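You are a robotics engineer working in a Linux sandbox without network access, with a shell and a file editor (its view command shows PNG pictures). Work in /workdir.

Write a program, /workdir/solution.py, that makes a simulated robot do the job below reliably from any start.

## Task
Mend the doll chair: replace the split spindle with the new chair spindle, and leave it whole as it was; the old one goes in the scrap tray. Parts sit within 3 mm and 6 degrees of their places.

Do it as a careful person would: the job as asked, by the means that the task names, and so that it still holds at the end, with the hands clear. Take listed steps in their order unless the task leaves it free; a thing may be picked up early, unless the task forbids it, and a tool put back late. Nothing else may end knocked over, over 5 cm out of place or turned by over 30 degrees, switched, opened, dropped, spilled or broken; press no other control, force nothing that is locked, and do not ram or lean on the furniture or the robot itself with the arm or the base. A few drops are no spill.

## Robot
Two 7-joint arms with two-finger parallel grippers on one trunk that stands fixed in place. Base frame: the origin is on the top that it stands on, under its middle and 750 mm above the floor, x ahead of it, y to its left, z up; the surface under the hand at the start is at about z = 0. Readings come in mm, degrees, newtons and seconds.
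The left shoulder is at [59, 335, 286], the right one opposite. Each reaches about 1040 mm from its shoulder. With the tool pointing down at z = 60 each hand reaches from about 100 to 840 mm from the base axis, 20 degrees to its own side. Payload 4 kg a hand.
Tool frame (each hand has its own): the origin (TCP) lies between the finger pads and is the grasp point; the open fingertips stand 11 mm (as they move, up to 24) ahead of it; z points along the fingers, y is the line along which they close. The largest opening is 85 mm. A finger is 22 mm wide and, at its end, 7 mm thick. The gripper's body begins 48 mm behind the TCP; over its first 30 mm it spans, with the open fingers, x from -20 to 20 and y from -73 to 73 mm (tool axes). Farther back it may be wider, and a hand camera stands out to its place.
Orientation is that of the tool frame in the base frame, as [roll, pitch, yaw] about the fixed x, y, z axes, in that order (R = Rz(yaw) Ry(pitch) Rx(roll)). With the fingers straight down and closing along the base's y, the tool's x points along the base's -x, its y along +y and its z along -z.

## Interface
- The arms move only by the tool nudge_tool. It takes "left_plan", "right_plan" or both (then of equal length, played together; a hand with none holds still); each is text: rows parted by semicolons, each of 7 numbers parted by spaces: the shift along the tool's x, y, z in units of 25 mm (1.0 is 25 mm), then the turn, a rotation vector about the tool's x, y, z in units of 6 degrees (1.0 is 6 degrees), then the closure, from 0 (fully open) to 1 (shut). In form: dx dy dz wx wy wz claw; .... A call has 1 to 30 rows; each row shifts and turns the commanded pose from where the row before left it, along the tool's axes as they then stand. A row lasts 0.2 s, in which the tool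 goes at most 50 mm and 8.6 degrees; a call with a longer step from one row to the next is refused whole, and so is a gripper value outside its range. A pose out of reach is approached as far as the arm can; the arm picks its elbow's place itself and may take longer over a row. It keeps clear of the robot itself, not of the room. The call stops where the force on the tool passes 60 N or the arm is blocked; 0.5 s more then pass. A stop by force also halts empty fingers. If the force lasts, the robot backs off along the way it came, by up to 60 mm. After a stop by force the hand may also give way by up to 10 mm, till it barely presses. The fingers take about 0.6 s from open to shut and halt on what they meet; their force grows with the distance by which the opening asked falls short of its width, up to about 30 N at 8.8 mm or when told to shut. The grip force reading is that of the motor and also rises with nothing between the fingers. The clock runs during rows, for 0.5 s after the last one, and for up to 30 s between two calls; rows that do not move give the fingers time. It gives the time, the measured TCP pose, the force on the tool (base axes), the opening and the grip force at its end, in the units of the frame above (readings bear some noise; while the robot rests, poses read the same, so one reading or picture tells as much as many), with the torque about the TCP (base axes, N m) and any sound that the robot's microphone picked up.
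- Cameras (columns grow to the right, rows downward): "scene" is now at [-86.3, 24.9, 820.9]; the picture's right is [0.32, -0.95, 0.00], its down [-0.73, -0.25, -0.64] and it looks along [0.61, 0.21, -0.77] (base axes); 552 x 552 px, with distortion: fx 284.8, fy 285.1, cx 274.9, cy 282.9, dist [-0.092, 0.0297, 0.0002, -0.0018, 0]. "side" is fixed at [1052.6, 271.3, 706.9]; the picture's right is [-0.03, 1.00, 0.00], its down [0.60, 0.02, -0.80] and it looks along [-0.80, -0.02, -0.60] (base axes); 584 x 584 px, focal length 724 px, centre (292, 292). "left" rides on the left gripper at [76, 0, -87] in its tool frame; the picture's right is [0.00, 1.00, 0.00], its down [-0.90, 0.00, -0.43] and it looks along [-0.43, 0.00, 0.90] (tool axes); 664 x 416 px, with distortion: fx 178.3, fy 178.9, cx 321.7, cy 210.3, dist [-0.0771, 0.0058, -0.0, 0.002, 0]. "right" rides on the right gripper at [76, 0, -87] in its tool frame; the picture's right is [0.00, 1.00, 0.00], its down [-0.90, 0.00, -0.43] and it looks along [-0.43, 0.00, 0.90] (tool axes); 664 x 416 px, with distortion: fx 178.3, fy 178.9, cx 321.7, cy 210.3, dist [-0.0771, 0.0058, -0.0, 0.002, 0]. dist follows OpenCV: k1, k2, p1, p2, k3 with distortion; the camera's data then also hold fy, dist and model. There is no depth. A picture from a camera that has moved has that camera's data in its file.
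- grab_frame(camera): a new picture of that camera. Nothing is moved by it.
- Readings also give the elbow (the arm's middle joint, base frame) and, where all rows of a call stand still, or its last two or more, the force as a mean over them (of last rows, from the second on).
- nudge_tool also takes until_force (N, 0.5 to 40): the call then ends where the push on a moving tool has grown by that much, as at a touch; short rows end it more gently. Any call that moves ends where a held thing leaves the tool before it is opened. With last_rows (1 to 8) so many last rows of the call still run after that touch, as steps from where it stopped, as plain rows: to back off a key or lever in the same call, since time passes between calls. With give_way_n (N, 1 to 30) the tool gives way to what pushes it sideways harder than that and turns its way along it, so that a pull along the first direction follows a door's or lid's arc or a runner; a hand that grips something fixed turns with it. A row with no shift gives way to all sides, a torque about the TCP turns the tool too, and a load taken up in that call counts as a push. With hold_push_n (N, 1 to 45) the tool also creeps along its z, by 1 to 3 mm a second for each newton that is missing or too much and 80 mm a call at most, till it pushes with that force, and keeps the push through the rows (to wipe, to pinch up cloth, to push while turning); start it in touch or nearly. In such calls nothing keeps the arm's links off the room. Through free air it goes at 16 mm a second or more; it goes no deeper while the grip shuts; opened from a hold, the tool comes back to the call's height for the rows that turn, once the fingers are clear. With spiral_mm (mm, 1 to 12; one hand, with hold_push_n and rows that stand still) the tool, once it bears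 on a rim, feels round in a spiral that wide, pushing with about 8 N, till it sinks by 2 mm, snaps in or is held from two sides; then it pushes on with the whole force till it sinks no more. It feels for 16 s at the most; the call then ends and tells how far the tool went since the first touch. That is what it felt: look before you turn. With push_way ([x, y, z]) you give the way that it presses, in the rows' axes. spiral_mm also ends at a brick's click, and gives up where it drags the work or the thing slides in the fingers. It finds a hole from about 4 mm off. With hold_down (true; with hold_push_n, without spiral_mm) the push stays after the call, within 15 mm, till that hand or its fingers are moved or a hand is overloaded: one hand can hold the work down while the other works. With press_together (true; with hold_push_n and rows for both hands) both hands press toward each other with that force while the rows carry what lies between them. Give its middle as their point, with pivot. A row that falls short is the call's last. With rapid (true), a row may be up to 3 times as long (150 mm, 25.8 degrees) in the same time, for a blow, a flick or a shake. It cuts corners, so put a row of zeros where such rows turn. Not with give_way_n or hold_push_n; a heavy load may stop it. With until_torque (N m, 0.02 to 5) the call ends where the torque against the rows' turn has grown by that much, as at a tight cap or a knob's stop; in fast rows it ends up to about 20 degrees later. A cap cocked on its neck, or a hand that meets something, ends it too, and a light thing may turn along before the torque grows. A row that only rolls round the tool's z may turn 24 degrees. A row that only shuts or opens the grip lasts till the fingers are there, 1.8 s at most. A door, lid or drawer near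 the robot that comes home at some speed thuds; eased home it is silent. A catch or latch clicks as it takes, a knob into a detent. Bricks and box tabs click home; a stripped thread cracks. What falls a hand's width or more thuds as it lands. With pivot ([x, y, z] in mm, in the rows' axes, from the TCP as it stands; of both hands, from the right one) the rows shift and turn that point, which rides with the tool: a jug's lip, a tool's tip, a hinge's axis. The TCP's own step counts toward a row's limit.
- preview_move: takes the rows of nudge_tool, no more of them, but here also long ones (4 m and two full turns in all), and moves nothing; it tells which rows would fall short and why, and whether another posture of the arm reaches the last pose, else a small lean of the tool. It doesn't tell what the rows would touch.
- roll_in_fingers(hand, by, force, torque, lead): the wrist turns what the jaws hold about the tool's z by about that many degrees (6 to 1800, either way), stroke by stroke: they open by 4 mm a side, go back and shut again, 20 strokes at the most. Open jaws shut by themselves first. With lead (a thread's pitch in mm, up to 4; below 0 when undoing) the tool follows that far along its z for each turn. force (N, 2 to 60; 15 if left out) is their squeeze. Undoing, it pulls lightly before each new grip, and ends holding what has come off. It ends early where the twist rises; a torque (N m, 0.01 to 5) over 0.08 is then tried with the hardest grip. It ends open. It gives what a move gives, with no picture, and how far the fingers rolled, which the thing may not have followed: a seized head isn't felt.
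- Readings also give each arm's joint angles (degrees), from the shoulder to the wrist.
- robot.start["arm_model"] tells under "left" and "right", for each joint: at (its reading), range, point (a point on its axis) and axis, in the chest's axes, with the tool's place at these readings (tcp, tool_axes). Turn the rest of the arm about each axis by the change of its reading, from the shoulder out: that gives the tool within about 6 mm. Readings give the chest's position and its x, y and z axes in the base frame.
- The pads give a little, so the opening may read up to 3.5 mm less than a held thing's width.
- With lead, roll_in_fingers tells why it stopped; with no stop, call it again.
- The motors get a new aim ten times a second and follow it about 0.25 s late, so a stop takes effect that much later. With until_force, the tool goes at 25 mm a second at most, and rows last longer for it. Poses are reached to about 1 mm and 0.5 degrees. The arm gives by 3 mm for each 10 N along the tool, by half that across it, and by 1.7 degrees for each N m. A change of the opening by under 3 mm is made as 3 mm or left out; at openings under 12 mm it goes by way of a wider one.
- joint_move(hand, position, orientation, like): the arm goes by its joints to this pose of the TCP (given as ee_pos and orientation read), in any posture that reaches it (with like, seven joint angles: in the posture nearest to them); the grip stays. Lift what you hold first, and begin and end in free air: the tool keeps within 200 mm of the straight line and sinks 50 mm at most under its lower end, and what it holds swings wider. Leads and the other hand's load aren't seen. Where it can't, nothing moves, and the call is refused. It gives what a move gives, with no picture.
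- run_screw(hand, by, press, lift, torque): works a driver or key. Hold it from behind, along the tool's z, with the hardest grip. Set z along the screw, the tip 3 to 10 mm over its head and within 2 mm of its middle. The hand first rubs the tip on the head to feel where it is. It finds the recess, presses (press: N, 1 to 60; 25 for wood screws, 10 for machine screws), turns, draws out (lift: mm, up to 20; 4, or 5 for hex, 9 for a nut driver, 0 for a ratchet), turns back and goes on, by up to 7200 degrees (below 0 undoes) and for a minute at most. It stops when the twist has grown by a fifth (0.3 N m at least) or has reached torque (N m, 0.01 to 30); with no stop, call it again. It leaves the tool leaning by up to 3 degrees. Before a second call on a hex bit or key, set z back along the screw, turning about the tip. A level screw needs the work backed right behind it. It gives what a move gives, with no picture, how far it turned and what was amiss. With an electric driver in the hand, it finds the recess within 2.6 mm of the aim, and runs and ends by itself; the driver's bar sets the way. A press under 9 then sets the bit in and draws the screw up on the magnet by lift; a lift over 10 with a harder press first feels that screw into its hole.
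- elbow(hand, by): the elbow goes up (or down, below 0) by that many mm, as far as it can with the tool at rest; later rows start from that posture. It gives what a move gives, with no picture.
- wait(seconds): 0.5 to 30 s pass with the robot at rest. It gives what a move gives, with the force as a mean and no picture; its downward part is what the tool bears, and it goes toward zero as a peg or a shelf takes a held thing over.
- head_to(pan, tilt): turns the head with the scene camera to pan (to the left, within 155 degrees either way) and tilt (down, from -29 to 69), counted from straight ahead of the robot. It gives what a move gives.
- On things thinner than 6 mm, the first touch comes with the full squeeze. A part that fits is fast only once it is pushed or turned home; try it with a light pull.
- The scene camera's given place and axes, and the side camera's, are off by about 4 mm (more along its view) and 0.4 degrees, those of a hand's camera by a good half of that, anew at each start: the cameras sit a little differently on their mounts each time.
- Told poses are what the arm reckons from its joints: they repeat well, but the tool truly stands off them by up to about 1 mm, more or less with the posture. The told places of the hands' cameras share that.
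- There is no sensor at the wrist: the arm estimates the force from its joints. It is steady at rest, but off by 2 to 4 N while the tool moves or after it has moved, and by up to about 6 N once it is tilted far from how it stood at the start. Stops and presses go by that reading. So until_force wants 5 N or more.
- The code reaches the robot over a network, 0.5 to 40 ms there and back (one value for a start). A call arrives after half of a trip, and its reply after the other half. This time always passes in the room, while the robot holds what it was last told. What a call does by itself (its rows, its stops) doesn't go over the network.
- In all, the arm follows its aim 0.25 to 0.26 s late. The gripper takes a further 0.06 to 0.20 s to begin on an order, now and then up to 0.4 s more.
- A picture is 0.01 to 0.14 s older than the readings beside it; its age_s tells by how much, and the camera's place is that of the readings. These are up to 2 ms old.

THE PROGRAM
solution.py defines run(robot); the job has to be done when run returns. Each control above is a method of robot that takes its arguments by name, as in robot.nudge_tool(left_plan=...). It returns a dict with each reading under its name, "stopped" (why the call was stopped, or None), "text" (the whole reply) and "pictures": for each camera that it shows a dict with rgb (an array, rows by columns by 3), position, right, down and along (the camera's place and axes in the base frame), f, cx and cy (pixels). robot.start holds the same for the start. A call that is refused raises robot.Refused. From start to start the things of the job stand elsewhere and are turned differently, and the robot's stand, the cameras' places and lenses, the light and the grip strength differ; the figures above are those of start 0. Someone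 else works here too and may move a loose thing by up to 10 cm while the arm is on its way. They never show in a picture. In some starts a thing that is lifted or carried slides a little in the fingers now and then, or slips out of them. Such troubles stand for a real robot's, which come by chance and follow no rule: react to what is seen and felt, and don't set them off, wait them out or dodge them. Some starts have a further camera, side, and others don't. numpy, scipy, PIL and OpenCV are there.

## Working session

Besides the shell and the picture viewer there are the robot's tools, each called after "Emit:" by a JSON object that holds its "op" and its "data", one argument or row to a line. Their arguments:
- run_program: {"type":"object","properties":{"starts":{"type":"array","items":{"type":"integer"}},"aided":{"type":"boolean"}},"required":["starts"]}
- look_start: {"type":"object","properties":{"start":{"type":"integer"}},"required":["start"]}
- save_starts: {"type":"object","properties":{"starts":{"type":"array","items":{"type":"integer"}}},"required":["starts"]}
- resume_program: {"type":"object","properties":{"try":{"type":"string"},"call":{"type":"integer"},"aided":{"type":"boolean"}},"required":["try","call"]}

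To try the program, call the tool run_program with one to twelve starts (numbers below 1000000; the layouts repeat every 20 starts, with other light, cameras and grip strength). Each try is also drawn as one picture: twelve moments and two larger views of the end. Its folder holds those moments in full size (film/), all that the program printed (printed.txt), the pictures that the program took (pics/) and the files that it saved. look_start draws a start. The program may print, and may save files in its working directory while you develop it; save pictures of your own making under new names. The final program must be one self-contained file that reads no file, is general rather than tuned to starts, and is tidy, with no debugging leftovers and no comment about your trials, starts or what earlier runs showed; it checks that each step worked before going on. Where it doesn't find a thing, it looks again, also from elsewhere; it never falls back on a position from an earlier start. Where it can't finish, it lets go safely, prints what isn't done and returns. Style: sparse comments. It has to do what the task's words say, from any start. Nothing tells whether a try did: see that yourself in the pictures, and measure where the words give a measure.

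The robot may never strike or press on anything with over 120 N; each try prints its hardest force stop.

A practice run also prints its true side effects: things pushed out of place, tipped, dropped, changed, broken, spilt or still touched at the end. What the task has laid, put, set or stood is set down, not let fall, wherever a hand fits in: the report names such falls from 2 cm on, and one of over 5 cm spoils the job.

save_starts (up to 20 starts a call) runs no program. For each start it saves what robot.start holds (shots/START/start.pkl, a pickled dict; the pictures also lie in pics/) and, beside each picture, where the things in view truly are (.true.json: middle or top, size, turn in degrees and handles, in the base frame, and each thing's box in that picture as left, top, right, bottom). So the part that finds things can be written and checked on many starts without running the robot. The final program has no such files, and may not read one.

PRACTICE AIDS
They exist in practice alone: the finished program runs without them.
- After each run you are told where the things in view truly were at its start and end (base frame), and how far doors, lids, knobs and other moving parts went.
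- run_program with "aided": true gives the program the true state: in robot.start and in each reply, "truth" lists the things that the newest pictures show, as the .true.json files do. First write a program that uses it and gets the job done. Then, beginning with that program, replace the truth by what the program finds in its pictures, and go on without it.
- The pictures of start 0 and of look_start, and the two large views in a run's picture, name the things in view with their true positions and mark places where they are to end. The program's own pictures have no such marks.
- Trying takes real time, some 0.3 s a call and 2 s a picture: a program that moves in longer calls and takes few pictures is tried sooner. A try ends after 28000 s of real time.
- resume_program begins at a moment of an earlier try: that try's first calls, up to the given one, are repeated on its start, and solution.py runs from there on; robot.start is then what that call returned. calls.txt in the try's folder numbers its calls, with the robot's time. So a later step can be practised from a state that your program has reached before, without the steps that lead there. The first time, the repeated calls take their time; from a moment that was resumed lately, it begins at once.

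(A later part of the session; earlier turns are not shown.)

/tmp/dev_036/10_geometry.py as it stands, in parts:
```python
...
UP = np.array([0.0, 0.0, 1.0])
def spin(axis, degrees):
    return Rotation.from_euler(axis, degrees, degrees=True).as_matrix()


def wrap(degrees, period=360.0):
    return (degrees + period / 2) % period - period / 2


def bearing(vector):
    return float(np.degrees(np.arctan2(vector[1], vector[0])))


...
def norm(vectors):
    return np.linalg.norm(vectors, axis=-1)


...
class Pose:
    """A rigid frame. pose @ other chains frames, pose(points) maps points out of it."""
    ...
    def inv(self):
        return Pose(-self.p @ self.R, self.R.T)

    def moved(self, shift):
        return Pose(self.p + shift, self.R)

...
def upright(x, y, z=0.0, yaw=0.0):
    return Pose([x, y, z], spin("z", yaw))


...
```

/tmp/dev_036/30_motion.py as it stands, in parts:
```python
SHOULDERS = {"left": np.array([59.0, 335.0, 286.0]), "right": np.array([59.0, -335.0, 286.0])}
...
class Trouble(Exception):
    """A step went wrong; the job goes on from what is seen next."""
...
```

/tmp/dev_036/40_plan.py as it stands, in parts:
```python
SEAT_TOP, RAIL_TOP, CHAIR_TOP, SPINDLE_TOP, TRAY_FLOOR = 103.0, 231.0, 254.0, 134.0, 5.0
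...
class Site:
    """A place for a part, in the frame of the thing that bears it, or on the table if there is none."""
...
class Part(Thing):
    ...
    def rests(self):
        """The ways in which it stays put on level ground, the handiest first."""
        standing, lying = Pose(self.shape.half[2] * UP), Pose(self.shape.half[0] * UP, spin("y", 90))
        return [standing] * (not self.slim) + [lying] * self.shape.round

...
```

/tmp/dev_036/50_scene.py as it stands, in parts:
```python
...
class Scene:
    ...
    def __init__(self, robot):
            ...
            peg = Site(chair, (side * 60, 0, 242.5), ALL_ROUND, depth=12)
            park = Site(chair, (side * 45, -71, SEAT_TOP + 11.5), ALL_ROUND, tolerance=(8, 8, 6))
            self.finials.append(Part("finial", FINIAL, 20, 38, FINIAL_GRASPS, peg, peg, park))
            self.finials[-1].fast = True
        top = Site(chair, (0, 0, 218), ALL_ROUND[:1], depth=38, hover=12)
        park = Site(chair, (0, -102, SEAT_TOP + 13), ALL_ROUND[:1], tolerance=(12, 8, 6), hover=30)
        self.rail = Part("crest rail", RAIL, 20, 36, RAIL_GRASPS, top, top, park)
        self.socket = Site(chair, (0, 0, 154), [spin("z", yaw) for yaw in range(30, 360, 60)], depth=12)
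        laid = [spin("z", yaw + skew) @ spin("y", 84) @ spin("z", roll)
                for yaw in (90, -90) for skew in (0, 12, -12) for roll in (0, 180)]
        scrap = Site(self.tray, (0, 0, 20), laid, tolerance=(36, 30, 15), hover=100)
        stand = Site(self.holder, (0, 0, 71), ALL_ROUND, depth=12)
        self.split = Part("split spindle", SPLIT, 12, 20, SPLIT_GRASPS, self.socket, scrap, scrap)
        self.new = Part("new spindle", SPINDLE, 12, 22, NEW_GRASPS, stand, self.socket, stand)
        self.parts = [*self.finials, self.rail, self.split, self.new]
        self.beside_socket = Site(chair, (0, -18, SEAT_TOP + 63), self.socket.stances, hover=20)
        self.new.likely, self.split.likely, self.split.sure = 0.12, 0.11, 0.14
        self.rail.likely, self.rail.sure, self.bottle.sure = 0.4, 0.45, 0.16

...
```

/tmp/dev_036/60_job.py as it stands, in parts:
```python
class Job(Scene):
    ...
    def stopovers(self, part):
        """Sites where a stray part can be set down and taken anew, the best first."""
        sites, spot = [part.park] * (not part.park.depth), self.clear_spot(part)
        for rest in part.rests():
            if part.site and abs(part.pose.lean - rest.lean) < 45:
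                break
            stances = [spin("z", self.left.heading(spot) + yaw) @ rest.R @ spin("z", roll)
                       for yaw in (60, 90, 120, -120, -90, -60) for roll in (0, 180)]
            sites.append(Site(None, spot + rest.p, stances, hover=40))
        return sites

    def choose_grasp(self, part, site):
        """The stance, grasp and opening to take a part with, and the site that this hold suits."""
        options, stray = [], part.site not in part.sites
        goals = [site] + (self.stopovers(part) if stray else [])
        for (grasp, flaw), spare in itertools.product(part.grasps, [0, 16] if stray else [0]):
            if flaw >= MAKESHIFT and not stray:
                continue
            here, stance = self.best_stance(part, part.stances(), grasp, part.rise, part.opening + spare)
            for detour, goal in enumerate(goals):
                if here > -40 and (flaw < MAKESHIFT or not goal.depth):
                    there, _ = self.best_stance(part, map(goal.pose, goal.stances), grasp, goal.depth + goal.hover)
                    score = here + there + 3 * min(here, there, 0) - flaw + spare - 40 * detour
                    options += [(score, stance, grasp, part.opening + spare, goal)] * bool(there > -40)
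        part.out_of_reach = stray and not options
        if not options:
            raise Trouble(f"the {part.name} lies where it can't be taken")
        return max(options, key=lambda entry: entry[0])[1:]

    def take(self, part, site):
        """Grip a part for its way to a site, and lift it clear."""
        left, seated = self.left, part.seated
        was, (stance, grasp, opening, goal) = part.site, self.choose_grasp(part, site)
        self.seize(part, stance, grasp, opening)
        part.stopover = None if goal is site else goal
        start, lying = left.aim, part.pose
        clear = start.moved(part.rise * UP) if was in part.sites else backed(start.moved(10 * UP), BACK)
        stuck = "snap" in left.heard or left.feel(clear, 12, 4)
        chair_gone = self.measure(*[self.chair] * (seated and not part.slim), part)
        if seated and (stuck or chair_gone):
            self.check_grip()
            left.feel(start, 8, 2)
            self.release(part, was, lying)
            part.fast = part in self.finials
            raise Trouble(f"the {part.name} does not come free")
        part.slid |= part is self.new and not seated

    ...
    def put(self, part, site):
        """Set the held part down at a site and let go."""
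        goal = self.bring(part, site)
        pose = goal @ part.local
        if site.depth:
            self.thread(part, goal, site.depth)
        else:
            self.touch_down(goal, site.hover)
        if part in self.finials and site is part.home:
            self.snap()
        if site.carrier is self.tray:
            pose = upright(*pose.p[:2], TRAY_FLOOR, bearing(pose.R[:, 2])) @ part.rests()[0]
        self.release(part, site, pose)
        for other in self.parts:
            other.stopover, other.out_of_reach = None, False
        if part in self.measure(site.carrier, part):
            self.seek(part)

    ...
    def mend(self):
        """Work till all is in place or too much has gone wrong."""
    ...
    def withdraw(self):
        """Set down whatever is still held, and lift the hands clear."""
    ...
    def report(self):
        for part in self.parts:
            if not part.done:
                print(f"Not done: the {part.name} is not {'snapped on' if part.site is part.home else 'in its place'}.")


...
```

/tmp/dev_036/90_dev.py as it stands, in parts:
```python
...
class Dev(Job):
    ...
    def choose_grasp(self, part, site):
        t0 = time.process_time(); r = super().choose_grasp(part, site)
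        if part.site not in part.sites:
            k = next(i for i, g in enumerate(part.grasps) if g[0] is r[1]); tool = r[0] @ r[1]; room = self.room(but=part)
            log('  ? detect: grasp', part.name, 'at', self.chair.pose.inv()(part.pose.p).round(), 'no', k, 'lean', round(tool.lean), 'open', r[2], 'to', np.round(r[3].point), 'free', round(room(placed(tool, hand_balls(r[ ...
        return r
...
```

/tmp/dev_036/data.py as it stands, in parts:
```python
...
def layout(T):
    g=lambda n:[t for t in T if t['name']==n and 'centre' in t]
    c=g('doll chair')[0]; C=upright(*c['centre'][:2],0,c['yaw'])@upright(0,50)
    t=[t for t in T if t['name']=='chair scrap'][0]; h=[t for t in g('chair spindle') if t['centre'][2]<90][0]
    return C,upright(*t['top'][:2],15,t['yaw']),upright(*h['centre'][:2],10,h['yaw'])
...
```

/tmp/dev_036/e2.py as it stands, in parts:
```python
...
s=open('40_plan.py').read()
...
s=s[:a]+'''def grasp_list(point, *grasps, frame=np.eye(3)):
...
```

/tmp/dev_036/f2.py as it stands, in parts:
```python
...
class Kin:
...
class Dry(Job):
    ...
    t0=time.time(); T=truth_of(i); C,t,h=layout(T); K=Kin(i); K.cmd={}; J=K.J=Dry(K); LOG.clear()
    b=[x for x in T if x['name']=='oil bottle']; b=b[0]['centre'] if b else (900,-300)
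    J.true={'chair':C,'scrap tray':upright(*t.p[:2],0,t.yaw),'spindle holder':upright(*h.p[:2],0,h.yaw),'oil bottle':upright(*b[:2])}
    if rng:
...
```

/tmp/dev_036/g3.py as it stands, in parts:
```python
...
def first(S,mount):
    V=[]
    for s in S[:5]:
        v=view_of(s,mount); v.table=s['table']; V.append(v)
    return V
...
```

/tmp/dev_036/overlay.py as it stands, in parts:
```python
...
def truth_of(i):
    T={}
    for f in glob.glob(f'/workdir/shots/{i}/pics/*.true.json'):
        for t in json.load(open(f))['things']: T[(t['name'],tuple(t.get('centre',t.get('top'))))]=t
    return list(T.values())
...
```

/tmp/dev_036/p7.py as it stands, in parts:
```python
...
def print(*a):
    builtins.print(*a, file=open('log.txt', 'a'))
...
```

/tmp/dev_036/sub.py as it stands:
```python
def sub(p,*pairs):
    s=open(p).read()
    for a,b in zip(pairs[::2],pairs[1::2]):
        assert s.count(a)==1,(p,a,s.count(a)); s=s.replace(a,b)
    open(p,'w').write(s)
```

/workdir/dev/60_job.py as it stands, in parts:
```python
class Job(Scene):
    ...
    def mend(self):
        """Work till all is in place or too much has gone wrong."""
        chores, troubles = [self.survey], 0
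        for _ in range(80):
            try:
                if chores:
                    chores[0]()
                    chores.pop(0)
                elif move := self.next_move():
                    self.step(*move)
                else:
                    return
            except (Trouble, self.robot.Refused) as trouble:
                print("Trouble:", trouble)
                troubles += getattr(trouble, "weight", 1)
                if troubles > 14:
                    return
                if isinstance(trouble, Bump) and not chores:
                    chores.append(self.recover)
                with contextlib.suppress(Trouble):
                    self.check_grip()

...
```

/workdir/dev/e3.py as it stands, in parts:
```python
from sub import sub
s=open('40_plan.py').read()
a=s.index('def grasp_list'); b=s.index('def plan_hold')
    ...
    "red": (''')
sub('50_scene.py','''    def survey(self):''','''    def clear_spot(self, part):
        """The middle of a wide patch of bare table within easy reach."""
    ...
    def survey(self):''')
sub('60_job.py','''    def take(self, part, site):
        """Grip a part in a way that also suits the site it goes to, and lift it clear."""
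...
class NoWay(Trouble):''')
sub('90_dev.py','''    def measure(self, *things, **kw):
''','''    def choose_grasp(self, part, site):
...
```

```bash
cd /workdir/dev; export OMP_NUM_THREADS=1; cat > f5.py <<'EOF'
# kinematic dry run on mixed layouts: f5.py seed count
import sys,io,contextlib
__name__='x'; argv=sys.argv; sys.argv=argv[:1]; exec(open('f2.py').read()); sys.argv=argv
rng=np.random.default_rng(int(sys.argv[1])); L={}
for i in range(20):
    T=truth_of(i); b=[x for x in T if x['name']=='oil bottle']
    if b: L[i]=upright(*b[0]['centre'][:2],0,b[0]['yaw']),[upright(*p.p[:2],0,p.yaw) for p in layout(T)]
sh=SHOULDERS['left']*[1,1,0]; ok=0
for n in range(int(sys.argv[2])):
    while True:
        i,j=rng.choice(list(L),2); j=12 if rng.random()<.15 else j; M=L[j][0]@L[i][0].inv()
        C,t,h=[(M@p).moved([*rng.uniform(-40,40,2),0])@upright(0,0,0,rng.uniform(-25,25)) for p in L[i][1]]; b=L[j][0]
        c=C([0,-50,0]); r=[norm(p.p-sh) for p in(C,t,h)]
        if 270<r[0]<600 and 200<r[1]<570 and 200<r[2]<620 and norm(c-t.p)>185 and norm(c-h.p)>155 and norm(t.p-h.p)>135 and norm(t.p-b.p)>140: break
    K=Kin(int(j)); K.cmd={}; J=K.J=Dry(K); J.true={'chair':C,'scrap tray':t,'spindle holder':h,'oil bottle':b}
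    o=io.StringIO()
    with contextlib.redirect_stdout(o): J.mend(); J.withdraw(); J.report()
    o=o.getvalue(); ok+=not o
    if o or (K.worst<-5 and 'survey' not in K.where): print(n,i,j,'r',np.round(r),'rel',round(wrap(C.yaw-bearing(C.p-sh))),'tray',C.inv()(t.p)[:2].round(),round(wrap(t.yaw-bearing(t.p-sh))),'holder',C.inv()(h.p)[:2].round(),'slack',round(K.worst),'|',' '.join(dict.fromkeys(o.replace('Trouble: ','').split('\n')))[:150],flush=True)
print('clean',ok,'of',n+1)
EOF
(timeout 560 python3 f5.py 1 100 > o0.txt 2>&1 & timeout 560 python3 f5.py 2 100 > o1.txt 2>&1; wait); cat o0.txt o1.txt | cut -c1-260
```

```text
1 6 16 r [454. 232. 364.] rel 89 tray [ 39. 227.] 64 holder [248. 193.] slack -11 | the split spindle lies where it can't be taken Not done: the finial is not in its place. Not done: the crest rail is not in its place. Not done: the s
13 19 11 r [510. 345. 518.] rel 17 tray [-150.   78.] 70 holder [ 31. 134.] slack 6 | the split spindle lies where it can't be taken Not done: the finial is not in its place. Not done: the crest rail is not in its place. Not done: the s
20 4 8 r [532. 333. 516.] rel 139 tray [190.  91.] 75 holder [ 171. -112.] slack -3 | the split spindle lies where it can't be taken Not done: the finial is not in its place. Not done: the crest rail is not in its place. Not done: the s
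41 6 13 r [469. 234. 381.] rel 90 tray [-23. 236.] 90 holder [238. 173.] slack -12 | the split spindle lies where it can't be taken Not done: the finial is not in its place. Not done: the crest rail is not in its place. Not done: the s
62 12 2 r [593. 556. 462.] rel 19 tray [-148. -181.] 37 holder [-100.  178.] slack -5 | the finial lies where it can't be taken Not done: the finial is not in its place. Not done: the finial is not snapped on. Not done: the split spindle 
82 0 16 r [533. 367. 552.] rel 64 tray [-25. 177.] 105 holder [119.  54.] slack -11 | the split spindle lies where it can't be taken Not done: the finial is not in its place. Not done: the crest rail is not in its place. Not done: the s
93 12 2 r [600. 530. 467.] rel -10 tray [ -77. -237.] 77 holder [-177.  111.] slack -4 | the right hand can't reach the chair Not done: the split spindle is not in its place. Not done: the new spindle is not in its place. 
clean 93 of 100
9 4 18 r [467. 257. 425.] rel 118 tray [167. 160.] 68 holder [199. -14.] slack 11 | the split spindle lies where it can't be taken Not done: the finial is not in its place. Not done: the crest rail is not in its place. Not done: the s
16 16 8 r [596. 534. 417.] rel 22 tray [-188. -166.] -131 holder [-142.  147.] slack -6 | the finial lies where it can't be taken Not done: the finial is not in its place. Not done: the finial is not snapped on. Not done: the split spindle 
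30 6 1 r [432. 231. 375.] rel 92 tray [ 25. 201.] 83 holder [265. 156.] slack -4 | the split spindle lies where it can't be taken Not done: the finial is not in its place. Not done: the crest rail is not in its place. Not done: the s
31 6 2 r [537. 347. 472.] rel 77 tray [-36. 187.] 73 holder [183. 165.] slack -4 | the split spindle lies where it can't be taken Not done: the finial is not in its place. Not done: the crest rail is not in its place. Not done: the s
74 4 15 r [572. 346. 488.] rel 129 tray [200. 139.] 72 holder [167.  -3.] slack 2 | the split spindle lies where it can't be taken Not done: the finial is not in its place. Not done: the crest rail is not in its place. Not done: the s
89 4 1 r [474. 283. 397.] rel 108 tray [ 89. 174.] 76 holder [208.  59.] slack -4 | the split spindle lies where it can't be taken Not done: the finial is not in its place. Not done: the crest rail is not in its place. Not done: the s
93 19 18 r [453. 255. 453.] rel -15 tray [-214.    7.] 55 holder [-43. 108.] slack 15 | the split spindle lies where it can't be taken Not done: the finial is not in its place. Not done: the crest rail is not in its place. Not done: the s
94 14 15 r [590. 417. 402.] rel 3 tray [-191.  -92.] -113 holder [-195.  111.] slack -5 | the finial lies where it can't be taken Not done: the finial is not in its place. Not done: the finial is not snapped on. Not done: the split spindle 
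clean 92 of 100
```

```bash
cd /workdir/dev; export OMP_NUM_THREADS=1
python3 - <<'EOF'
from sub import sub
sub('40_plan.py','''PECKS = ''','''LAID = Pose(15 * UP, spin("y", 84))  # a spindle about to be laid down, its held end clear of the ground
PECKS = ''')
sub('50_scene.py','''        laid = [spin("z", yaw + skew) @ spin("y", 84) @ spin("z", roll)
''','''        laid = [spin("z", yaw + skew) @ LAID.R @ spin("z", roll)
''','''Site(self.tray, (0, 0, 20), laid,''','''Site(self.tray, LAID.p + TRAY_FLOOR * UP, laid,''')
sub('60_job.py','''        """Sites where a stray part can be set down and taken anew, the best first."""
''','''        """Sites where a part can be set down and taken anew, the best first."""
''','''        for rest in part.rests():
            if part.site and''','''        for rest in [LAID] if part.slim else part.rests():
            if part.site and''',
'''    def choose_grasp(self, part, site):
        """The stance, grasp and opening to take a part with, and the site that this hold suits."""
        options, stray = [], part.site not in part.sites
        goals = [site] + (self.stopovers(part) if stray else [])
''','''    def choose_grasp(self, part, goals):
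        """The stance, grasp and opening to take a part with, and the one of goals that this hold suits."""
        options, stray = [], part.site not in part.sites
''','''        part.out_of_reach = stray and not options
        if not options:
            raise Trouble(f"the {part.name} lies where it can't be taken")
        return max(options, key=lambda entry: entry[0])[1:]
''','''        return options and max(options, key=lambda entry: entry[0])[1:]
''','''        left, seated = self.left, part.seated
        was, (stance, grasp, opening, goal) = part.site, self.choose_grasp(part, site)
''','''        left, was, seated = self.left, part.site, part.seated
        choice = was in part.sites and self.choose_grasp(part, [site])
        choice = choice or self.choose_grasp(part, [site, *self.stopovers(part)])
        part.out_of_reach = not choice and was not in part.sites
        if not choice:
            raise Trouble(f"the {part.name} lies where it can't be taken")
        stance, grasp, opening, goal = choice
''','''        if site.carrier is self.tray:
            pose = upright(*pose.p[:2], TRAY_FLOOR, bearing(pose.R[:, 2])) @ part.rests()[0]
''','''        if part.slim and not site.depth:
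            pose = upright(*pose.p[:2], site.point[2] - LAID.p[2], bearing(pose.R[:, 2])) @ part.rests()[0]
''')
sub('90_dev.py','''        if part.site not in part.sites:
            k =''','''        if r and (part.site not in part.sites or len(site) > 1):
            k =''')
sub('f5.py','''        C,t,h=[(M@p).moved([*rng.uniform(-40,40,2),0])@upright(0,0,0,rng.uniform(-25,25)) for p in L[i][1]]; b=L[j][0]
''','''        b=L[j][0]; U=rng.uniform
        C=b@upright(U(200,385),U(25,350),0,U(-75,80))@upright(0,50); t=b@upright(U(80,305),U(35,415),0,U(0,360)); h=b@upright(U(295,470),U(180,410),0,U(-45,45))
        if max(norm(C([u,0,0])-sh) for u in(-60,60))>632: continue
''','norm(c-h.p)>155 and norm(t.p-h.p)>135','norm(c-h.p)>158 and norm(t.p-h.p)>118',
"    o=o.getvalue(); ok+=not o\n","    o=o.getvalue(); ok+=not o; lay+=bool(J.laid)\n","ok=0\n","ok=lay=0\nDry.laid=0\n_st=Dry.stopovers\ndef st(s,p): s.laid+=1; return _st(s,p)\nDry.stopovers=st\n","print('clean',ok,'of',n+1)","print('clean',ok,'of',n+1,'layovers',lay)",
"[:150],flush","[:90],flush")
EOF
(timeout 570 python3 f5.py 1 110 > o0.txt 2>&1 & timeout 570 python3 f5.py 2 110 > o1.txt 2>&1; wait); cat o0.txt o1.txt | cut -c1-260
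```

```text
41 11 0 r [437. 201. 407.] rel -38 tray [-164. -179.] -81 holder [-124.   72.] slack 9 | the split spindle lies where it can't be taken Not done: the finial is not in its place. N
clean 109 of 110 layovers 5
clean 110 of 110 layovers 5
```

```bash
cd /workdir/dev && ls && cat mk.sh && wc -l [1-6]0_*.py && cat 90_dev.py && cat 60_job.py
```

```text
10_geometry.py
20_vision.py
30_motion.py
40_plan.py
50_scene.py
60_job.py
90_dev.py
95_x.py
96_shift.py
a1.py
a2.py
a3.py
a4.py
a5.py
a6.py
a7.py
a8.py
a9.py
b1.py
base.txt
c1.py
c2.py
colours.pkl
d1.py
d2.py
d3.py
d4.py
data.py
e1.py
e2.py
e3.py
f1.py
f2.py
f3.py
f4.py
f5.py
g1.py
g10.py
g11.py
g12.py
g2.py
g3.py
g4.py
g5.py
g6.py
g7.py
g8.py
g9.py
h1.py
h2.py
h2b.py
h3.py
h4.py
h5.py
h6.py
h7.py
k1.py
k10.py
k11.py
k2.py
k3.py
k4.py
k5.py
k6.py
k7.py
k8.py
k9.py
lib.py
mk.sh
mont.py
o0.txt
o1.txt
old
old2
old3
old_vision.txt
overlay.py
p1.py
p2.py
p3.py
p4.py
p5.py
p6.py
p7.py
p8.py
probe_lib.py
q.py
rect.py
slips.py
slips2.py
sm.py
sub.py
sup2.py
t1.py
t2.py
t3.py
t4.py
t5.py
v1.py
v2.py
#!/bin/bash
# mk.sh [extra files]: no args -> final program
cd /workdir/dev; cat 10_geometry.py 20_vision.py 30_motion.py 40_plan.py 50_scene.py 60_job.py "$@" > ../solution.py; python3 -m py_compile ../solution.py && rm -rf ../__pycache__
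  202 10_geometry.py
  283 20_vision.py
  268 30_motion.py
  156 40_plan.py
  343 50_scene.py
  355 60_job.py
 1607 total


import pickle, builtins, time, traceback
_print = builtins.print
def log(*a):
    with open('log.txt', 'a') as f: _print(*a, file=f)
def print(*a):
    _print(*a); log('!!', *a)
np.set_printoptions(precision=1, suppress=True, linewidth=200)
TRUE = {'finial': 'walnut finial', 'new spindle': 'chair spindle', 'chair': 'doll chair'}
class Spy:
    def __init__(self, robot):
        self.r, self.start, self.Refused, self.truth, self.pic, self.n = robot, robot.start, robot.Refused, [], None, 0
    def __getattr__(self, name):
        def call(**k):
            self.n += 1
            try: r = getattr(self.r, name)(**k)
            except self.Refused as e:
                log('      # refused', name, e); raise
            if name == 'grab_frame': self.truth, self.pic = r.get('truth') or [], r['pictures']['left']
            else:
                tail = [x for x in r['text'].split('\n') if not re.match(r'(t:|left_|right_|chest|head pan|left joints|right joints|stops so|every row)', x)]
                if tail: log('      #', self.n, r.get('t'), name[:5], ' | '.join(tail).replace('the force on the tool changed by as much as was asked', 'touch').split('; the commanded')[0][:200])
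            return r
        return call
class Dev(Job):
    shots = []
    def state(self):
        every = [self.chair, self.tray, self.holder, *self.parts, self.bottle]
        return [(t.local.p, t.local.R, 'left' if t.carrier is self.left else every.index(t.carrier) if t.carrier else None, t.lost,
                 t.sites.index(t.site) if getattr(t, 'site', None) in getattr(t, 'sites', ()) else None) for t in every]
    def look(self):
        v = super().look()
        self.shots.append(dict(tag=self.tag, pic=self.robot.pic, truth=self.robot.truth, state=self.state(), mount=(self.mount.p, self.mount.R), table=v.table, n=self.robot.n,
                               readings={k: x for k, x in self.readings.items() if k.startswith(('left', 'right'))}))
        self.view = v
        return v
    def error(self, t):
        p = t.pose([0, -50, 122] if t is self.chair else [0, 0, 15] if t is self.tray else [0, 0, 10] if t is self.holder else [0, 0, 45] if t is self.bottle else [0, 0, 0])
        c = [np.array(x['centre']) - p for x in self.robot.truth if x['name'] == TRUE.get(t.name, t.name) and 'centre' in x]
        return min(c, key=norm) if c else ''
    def choose_grasp(self, part, site):
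        t0 = time.process_time(); r = super().choose_grasp(part, site)
        if r and (part.site not in part.sites or len(site) > 1):
            k = next(i for i, g in enumerate(part.grasps) if g[0] is r[1]); tool = r[0] @ r[1]; room = self.room(but=part)
            log('  ? detect: grasp', part.name, 'at', self.chair.pose.inv()(part.pose.p).round(), 'no', k, 'lean', round(tool.lean), 'open', r[2], 'to', np.round(r[3].point), 'free', round(room(placed(tool, hand_balls(r[2]))), 1), f'{time.process_time() - t0:.0f}s')
        return r
    def measure(self, *things, **kw):
        things = list(filter(None, things))
        before = [t.pose if t is not self.held else t.local for t in things]; self.tag = 'confirm ' + ','.join(t.name for t in things)
        k = len(self.shots)
        try: return super().measure(*things, **kw)
        finally:
            if len(self.shots) > k:
                self.shots[k]['after'] = self.state(); self.shots[k]['things'] = [[self.chair, self.tray, self.holder, *self.parts, self.bottle].index(t) for t in things]
                log('   ', k, *[f"{t.name[:5]}{'*' * (t is self.held)} s{support([self.view], self.things, t):.2f} d{'%.1f/%.1f' % b.gap(t.pose if t is not self.held else t.local)} e{self.error(t)}" for t, b in zip(things, before)])
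    def seek(self, part):
        self.tag = 'seek ' + part.name; log('  seek', part.name, 'shot', len(self.shots)); super().seek(part)
    def guesses(self, views, thing, *a):
        g = super().guesses(views, thing, *a)
        if views and isinstance(views[0], Change):
            log('  leads', len(views), *[f'{c:.2f}{p.p.round()}' for c, p, _ in g[:4]], 'true', [(x['centre'], x.get('tilt'), self.chair.pose.inv()(x['centre']).round()) for x in self.robot.truth if x['name'] == TRUE.get(thing.name, thing.name) and (x['centre'][2] < 150 or thing is not self.new)])
        return g
    def detect(self, views, thing, *a):
        t0 = time.process_time(); ok = super().detect(views, thing, *a)
        log('  ? detect', thing.name, len(views), ok, ok and round(support(views, self.things, thing), 2), thing.pose.p, round(thing.pose.lean), 'e', self.error(thing), f'{time.process_time() - t0:.0f}s')
        return ok
    def best_fit(self, views, thing, *a):
        r = super().best_fit(views, thing, *a)
        if thing in self.parts:
            b = thing.carrier, thing.local; thing.carrier, thing.local = r[1:]
            log('  ? detect', thing.name, len(views), f'{r[0]:.2f}', thing.pose.p, round(thing.pose.lean), 'e', self.error(thing)); thing.carrier, thing.local = b
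        return r
    def step(self, part, site):
        log('step', self.robot.n, self.readings['t'], part.name, 'held' * (part is self.held), '->', site.point, 'w', self.left.opening, np.round(self.readings['left_joint angles']).astype(int))
        super().step(part, site)
    def press(self, force, unloaded):
        super().press(force, unloaded); log('  press', self.right.force - unloaded, self.right.pose.p)
def run(robot):
    job = Dev(Spy(robot)); job.tag = 'survey'
    try:
        hook(job); job.mend(); job.withdraw(); job.report()
    except Exception:
        log(traceback.format_exc()); raise
    finally:
        log('end', job.robot.n, job.readings['t'], 'cpu', round(time.process_time()), 'mount', job.mount.p); pickle.dump(job.shots, open('shots.pkl', 'wb'))
def hook(job):
    """drop parts on purpose, to try the recovery. DROPS: (name, number of the carry)"""
    if not DROPS: return
    rng = np.random.default_rng(int(abs(job.left.pose.p[0] * 1000 + job.right.pose.p[1] * 77)) + SEED)
    todo, play, seize, count, armed = list(DROPS), job.left.play, job.seize, {}, []
    def seizing(part, *a):
        seize(part, *a); armed.clear()
        if part.fast or (job.right.pose.p[2] < 300): return
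        count[part.name] = count.get(part.name, 0) + 1
        if due := [d for d in todo if d[0] == part.name and count[part.name] >= d[1]]: armed.extend([job.left.pose.p, due[0]])
    def cut(poses, **k):
        part = job.held
        far = [i for i, p in enumerate(poses) if armed and part and norm((p.p - armed[0])[:2]) > 6 and i and (part is not job.split or norm((p.p - job.tray.pose.p)[:2]) > 70)]
        if far and not k and len(poses) > 4:
            todo.remove(armed[1]); armed.clear()
            play(poses[:rng.choice(far) + 1]); job.left.grip(part.width + 14); job.left.grip(0)
            log('DROP', part.name, job.robot.n, part.pose.p, 'chair', job.chair.pose.inv()(part.pose.p)); job.check_grip()
        return play(poses, **k)
    job.left.play, job.seize = cut, seizing
DROPS, SEED = [], 0


class Job(Scene):
    def merit(self, tool, part, room, rise, opening):
        """How good a tool pose is for gripping or letting go; below 0 it touches or is out of reach."""
        slack = min(self.left.slack(pose) for pose in (tool, backed(tool, BACK), tool.moved(rise * UP)))
        if slack < -5 or angle(tool.R[:, 2], -UP) > 60:
            return -np.inf
        free = room(placed(tool, hand_balls(opening)))
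        ends = room(placed(tool, finger_ends(opening)))
        faults = min(free, 0) + min(slack, 0) + min(ends - 1, 0)
        merit = 10 + min(free, 20) + min(slack, 40) / 2 + 20 * faults - self.left.aim.gap(tool)[1] / 40
        merit -= 25 * sum(max(tool.gap(failed)) < 20 for failed in part.failed_grips)
        # From the chair's front the pale spindle shows against the table, not against the pale seat.
        return merit - 12 * (part is self.new) * tool.R[:, 0] @ self.chair.pose.R[:, 1]

    def best_stance(self, part, stances, grasp, rise, opening=None):
        room = self.room(but=part, arm=self.right)
        rated = [(self.merit(stance @ grasp, part, room, rise, opening or part.opening), stance) for stance in stances]
        return max(rated, key=lambda entry: entry[0])

    def approach(self, aim, *things):
        """Go to the pose that aim() gives, measure things from there and make up for the difference."""
        goal, part = aim(), self.held
        stops = [(goal, things)]
        far = norm((goal.p - self.left.aim.p)[:2]) > 140 and goal.lean < 20
        if things[0] is self.chair and (far or part is self.new):
            height = CHAIR_TOP + 20 + (part.local.p[2] + part.shape.half[2] if part else 25)
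            above = self.left.within_reach(goal, [max(height, goal.p[2] + 20)])
            stops = [(above, things), (goal, things[:1] if part is self.new else things)]
        for stop, measured in stops:
            self.go(stop)
            self.confirm(*measured)
            distance, turn = aim().gap(goal)
            if distance > 15 or turn > 12:
                raise Trouble(f"the {things[-1].name} or what bears it has moved")
        if self.left.aim.gap(goal)[0] > 5:
            self.go(aim())

    def seize(self, part, stance, grasp, opening=None):
        """Close the fingers on a part."""
        left, site, opening = self.left, part.site, opening or part.opening
        part.put(stance, part.carrier)
        left.heard.clear()
        left.grip(opening)
        try:
            self.approach(lambda: backed(part.pose @ grasp, BACK), part.carrier, part)
        except NoWay:
            part.failed_grips.append(stance @ grasp)
            raise
        if part.site is not site:
            raise Trouble(f"the {part.name} is not where it was")
        left.grip(opening)
        tool = part.pose @ grasp
        left.settle(backed(tool, BACK - 8), 1.0)
        astray = not site
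        if not left.feel(tool, 9, 4) or left.pose.gap(tool)[0] < 3:
            left.settle(tool)
            left.grip(0)
            if -3 < left.opening - part.width < 4:
                part.carrier, part.local, part.site, part.slid = left, grasp.inv(), None, False
                return
            astray |= left.opening < part.width / 2
            left.grip(opening)
        if astray:
            part.failed_grips.append(tool)
            part.site, part.lost = None, True
        left.move(backed(left.pose, BACK), 20)
        raise Trouble(f"the {part.name} could not be gripped")

    def release(self, part, site, pose):
        self.left.grip(part.opening)
        part.put(pose, site.carrier)
        part.site = site
        self.left.move(backed(self.left.aim, BACK), 20)
        if self.left.heard:
            part.fast = self.left.heard[-1] == "snap"

    def stopovers(self, part):
        """Sites where a part can be set down and taken anew, the best first."""
        sites, spot = [part.park] * (not part.park.depth), self.clear_spot(part)
        for rest in [LAID] if part.slim else part.rests():
            if part.site and abs(part.pose.lean - rest.lean) < 45:
                break
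            stances = [spin("z", self.left.heading(spot) + yaw) @ rest.R @ spin("z", roll)
                       for yaw in (60, 90, 120, -120, -90, -60) for roll in (0, 180)]
            sites.append(Site(None, spot + rest.p, stances, hover=40))
        return sites

    def choose_grasp(self, part, goals):
        """The stance, grasp and opening to take a part with, and the one of goals that this hold suits."""
        options, stray = [], part.site not in part.sites
        for (grasp, flaw), spare in itertools.product(part.grasps, [0, 16] if stray else [0]):
            if flaw >= MAKESHIFT and not stray:
                continue
            here, stance = self.best_stance(part, part.stances(), grasp, part.rise, part.opening + spare)
            for detour, goal in enumerate(goals):
                if here > -40 and (flaw < MAKESHIFT or not goal.depth):
                    there, _ = self.best_stance(part, map(goal.pose, goal.stances), grasp, goal.depth + goal.hover)
                    score = here + there + 3 * min(here, there, 0) - flaw + spare - 40 * detour
                    options += [(score, stance, grasp, part.opening + spare, goal)] * bool(there > -40)
        return options and max(options, key=lambda entry: entry[0])[1:]

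    def take(self, part, site):
        """Grip a part for its way to a site, and lift it clear."""
        left, was, seated = self.left, part.site, part.seated
        choice = was in part.sites and self.choose_grasp(part, [site])
        choice = choice or self.choose_grasp(part, [site, *self.stopovers(part)])
        part.out_of_reach = not choice and was not in part.sites
        if not choice:
            raise Trouble(f"the {part.name} lies where it can't be taken")
        stance, grasp, opening, goal = choice
        self.seize(part, stance, grasp, opening)
        part.stopover = None if goal is site else goal
        start, lying = left.aim, part.pose
        clear = start.moved(part.rise * UP) if was in part.sites else backed(start.moved(10 * UP), BACK)
        stuck = "snap" in left.heard or left.feel(clear, 12, 4)
        chair_gone = self.measure(*[self.chair] * (seated and not part.slim), part)
        if seated and (stuck or chair_gone):
            self.check_grip()
            left.feel(start, 8, 2)
            self.release(part, was, lying)
            part.fast = part in self.finials
            raise Trouble(f"the {part.name} does not come free")
        part.slid |= part is self.new and not seated

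    def bring(self, part, site):
        """Carry the held part to just above a site. Gives the tool's pose that would set it there."""
        hover = site.depth + site.hover
        stance = self.best_stance(part, map(site.pose, site.stances), part.local.inv(), hover)[1]
        place = site.frame.inv() @ stance

        def aim():
            return site.frame @ place @ part.local.inv()

        self.approach(lambda: aim().moved(hover * UP), site.carrier, part)
        if site.depth and part.slid:
            raise Trouble(f"the {part.name} has slid in the fingers")
        self.left.move(aim().moved(hover * UP))
        return aim()

    def touch_down(self, goal, hover):
        """Lower the held part onto a level top. Tells how much earlier than expected it met it."""
        left = self.left
        left.settle(goal.moved(min(hover, 30) * UP), 1.0)
        met = left.feel(goal.moved(-20 * UP), 7, 1.5)
        self.check_grip()
        early = left.pose.p[2] - goal.p[2]
        if early > 16 or not met:
            left.move(goal.moved(hover * UP), 10)
            raise Trouble(f"the {self.held.name} can't be set down there")
        return early

    def gauge(self, part, site):
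        """Feel how far the held part stands out of the fingers."""
        goal = self.bring(part, site)
        early = self.touch_down(goal, site.hover)
        part.put(part.pose.moved(-early * UP), self.left)
        part.slid = False
        self.left.move(self.left.pose.moved(site.hover * UP), 10)

    def put(self, part, site):
        """Set the held part down at a site and let go."""
        goal = self.bring(part, site)
        pose = goal @ part.local
        if site.depth:
            self.thread(part, goal, site.depth)
        else:
            self.touch_down(goal, site.hover)
        if part in self.finials and site is part.home:
            self.snap()
        if part.slim and not site.depth:
            pose = upright(*pose.p[:2], site.point[2] - LAID.p[2], bearing(pose.R[:, 2])) @ part.rests()[0]
        self.release(part, site, pose)
        for other in self.parts:
            other.stopover, other.out_of_reach = None, False
        if part in self.measure(site.carrier, part):
            self.seek(part)

    def thread(self, part, goal, depth):
        """Lower the held part into its hole or onto its pegs, trying a few places round the aim."""
        left = self.left
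        for peck in PECKS[:1] + PECKS[1 + part.misses % 3 * 4:][:4]:
            tool = goal.moved(spin("z", goal.yaw) @ [*peck, 0])
            left.settle(tool.moved((depth + 6) * UP), 0.4)
            left.feel(tool.moved(-5 * UP), 7, 1.5 if depth > 20 else 1.0)
            self.check_grip()
            height = left.pose.p[2] - goal.p[2]
            if height < 4.5:
                return
            left.move(left.pose.moved(max(depth + 6 - height, 5) * UP), 10)
            if height > depth + 4:
                break
        part.misses, part.slid = part.misses + 1, True
        raise Trouble(f"the {part.name} does not go into its place")

    def snap(self):
        """Push the held finial home on its peg."""
        left = self.left
        start = left.pose
        for force in (20, 35):
            if "snap" in left.heard:
                break
            left.feel(start.moved(-force * 0.8 * UP), force, 1.0)
        left.move(left.pose.moved(0.5 * UP))

    @contextlib.contextmanager
    def hand_on_chair(self, finials):
        """Bring the right hand onto the chair and away again. Gives stances to take the finials in."""
        left, right, chair = self.left, self.right, self.chair
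        heading = left.heading(chair.pose.p)
        aside = chair.pose.p - 70 * flat(heading) + 50 * flat(heading + 90)
        self.go(left.within_reach(Pose(aside, aimed(heading)), [340]))
        for hold, stances in plan_hold(left, right, chair.pose, self.room(), finials)[:12]:
            near = backed(hold.moved(40 * UP), 110)
            way = [Pose([*backed(near, 40).p[:2], max(340, near.p[2])], hold.R), near, hold.moved(25 * UP)]
            if right.can_pass(*way, hold):
                break
        else:
            raise Trouble("the right hand can't reach the chair")
        planned, passed = chair.pose, [RIGHT_REST]
        try:
            for stop in way:
                if stop is way[-1]:
                    self.confirm(chair)
                    if max(chair.pose.gap(planned)) > 4:
                        raise Trouble("the chair has moved")
                right.move(stop)
                passed.append(stop)
            right.settle(hold.moved(4 * UP), 1.0)
            yield [planned.inv() @ stance for stance in stances]
        finally:
            right.strain(passed.pop(), 10)
            for stop in reversed(passed):
                right.move(stop)

    def press(self, force, unloaded):
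        """Sink the right hand till it pushes that hard. Its aim goes inward, as the arm gives outward."""
        right = self.right
        for _ in range(10):
            if (right.force - unloaded)[2] > force:
                return
            right.strain(right.aim.moved(-5 * UP - 1.2 * flat(right.heading(right.aim.p))), 1.5)
        raise Trouble("the right hand does not bear on the chair")

    def loosen(self):
        """Pop the finials while the chair is held down, and leave them loose on their pegs."""
        left, finials = self.left, [finial for finial in self.finials if finial.fast]
        with self.hand_on_chair(finials) as stances:
            unloaded = self.right.force
            self.press(15, unloaded)
            for finial, stance in zip(finials, stances):
                self.seize(finial, self.chair.pose @ stance, FINIAL_GRASPS[0][0])
                start, slack = left.aim, left.force
                for lift in range(2, 20, 2):
                    if lift == 10:
                        self.press(30, unloaded)
                    left.strain(start.moved(lift * UP), 1.0)
                    if "pop" in left.heard or (left.pose.p[2] - start.p[2] > 7 and (slack - left.force)[2] < 5):
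                        finial.fast = False
                        break
                self.check_grip()
                left.feel(start.moved((0 if finial.fast else 4.5) * UP), 7, 1.0)
                self.release(finial, finial.home, (self.chair.pose @ stance).moved(1.5 * UP))
                if finial.fast:
                    raise Trouble("a finial does not come off")

    def next_move(self):
        """The part to move next and where to, or None when all are in place."""
        aside = [*self.finials, self.rail] * (not self.new.done)
        moves = [(part, part.park) for part in aside if part.site is part.home or not (part.site or part.out_of_reach)]
        moves += [(part, part.home) for part in (self.split, self.new, self.rail, *self.finials) if not part.done]
        return min(moves, key=lambda move: (move[0] is not self.held, move[0] in self.finials and move[0].out_of_reach),
                   default=None)

    def step(self, part, site):
        if doubted := [thing for thing in self.fixtures if thing.doubtful]:
            self.find(doubted[0], [])
        elif part.lost:
            self.seek(part)
            for other in self.parts:
                if other is not part and other.site is other.park and other.carrier is self.chair:
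                    self.seek(other)
        elif part is self.held and part.stopover:
            self.put(part, part.stopover)
        elif part is self.held and part is self.new and part.slid:
            self.gauge(part, self.beside_socket)
        elif part is self.held:
            self.put(part, part.park if part.slid else site)
        elif part.site is site:
            grasp = FINIAL_GRASPS[0][0]
            stance = self.best_stance(part, part.stances(), grasp, 0)[1]
            self.seize(part, stance, grasp)
            self.snap()
            self.release(part, site, stance)
            if not part.fast:
                raise Trouble("a finial does not snap on")
        elif any(finial.fast for finial in self.finials) and site is part.park and part is not self.split:
            self.loosen()
        else:
            self.take(part, site)

    def recover(self):
        """Lift the hand away from what it ran into, which may have shifted the chair."""
        self.chair.doubtful = True
        self.left.feel(self.left.aim.moved(40 * UP), 12, 4)

    def mend(self):
        """Work till all is in place or too much has gone wrong."""
        chores, troubles = [self.survey], 0
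        for _ in range(80):
            try:
                if chores:
                    chores[0]()
                    chores.pop(0)
                elif move := self.next_move():
                    self.step(*move)
                else:
                    return
            except (Trouble, self.robot.Refused) as trouble:
                print("Trouble:", trouble)
                troubles += getattr(trouble, "weight", 1)
                if troubles > 14:
                    return
                if isinstance(trouble, Bump) and not chores:
                    chores.append(self.recover)
                with contextlib.suppress(Trouble):
                    self.check_grip()

    def withdraw(self):
        """Set down whatever is still held, and lift the hands clear."""
        left, part = self.left, self.held
        with contextlib.suppress(Trouble, self.robot.Refused):
            if part:
                self.put(part, part.stopover or part.park)
        with contextlib.suppress(Trouble, self.robot.Refused):
            if self.held:
                self.go(left.within_reach(Pose(self.tray.pose.p, left.aim.R), [300]))
                left.feel(left.aim.moved(-left.aim.p[2] * UP), 7, 3)
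                left.grip(part.opening)
                part.put(part.pose)
                left.move(backed(left.aim, BACK), 20)
            self.go(left.within_reach(left.aim, [400]))

    def report(self):
        for part in self.parts:
            if not part.done:
                print(f"Not done: the {part.name} is not {'snapped on' if part.site is part.home else 'in its place'}.")


def run(robot):
    job = Job(robot)
    job.mend()
    job.withdraw()
    job.report()
```

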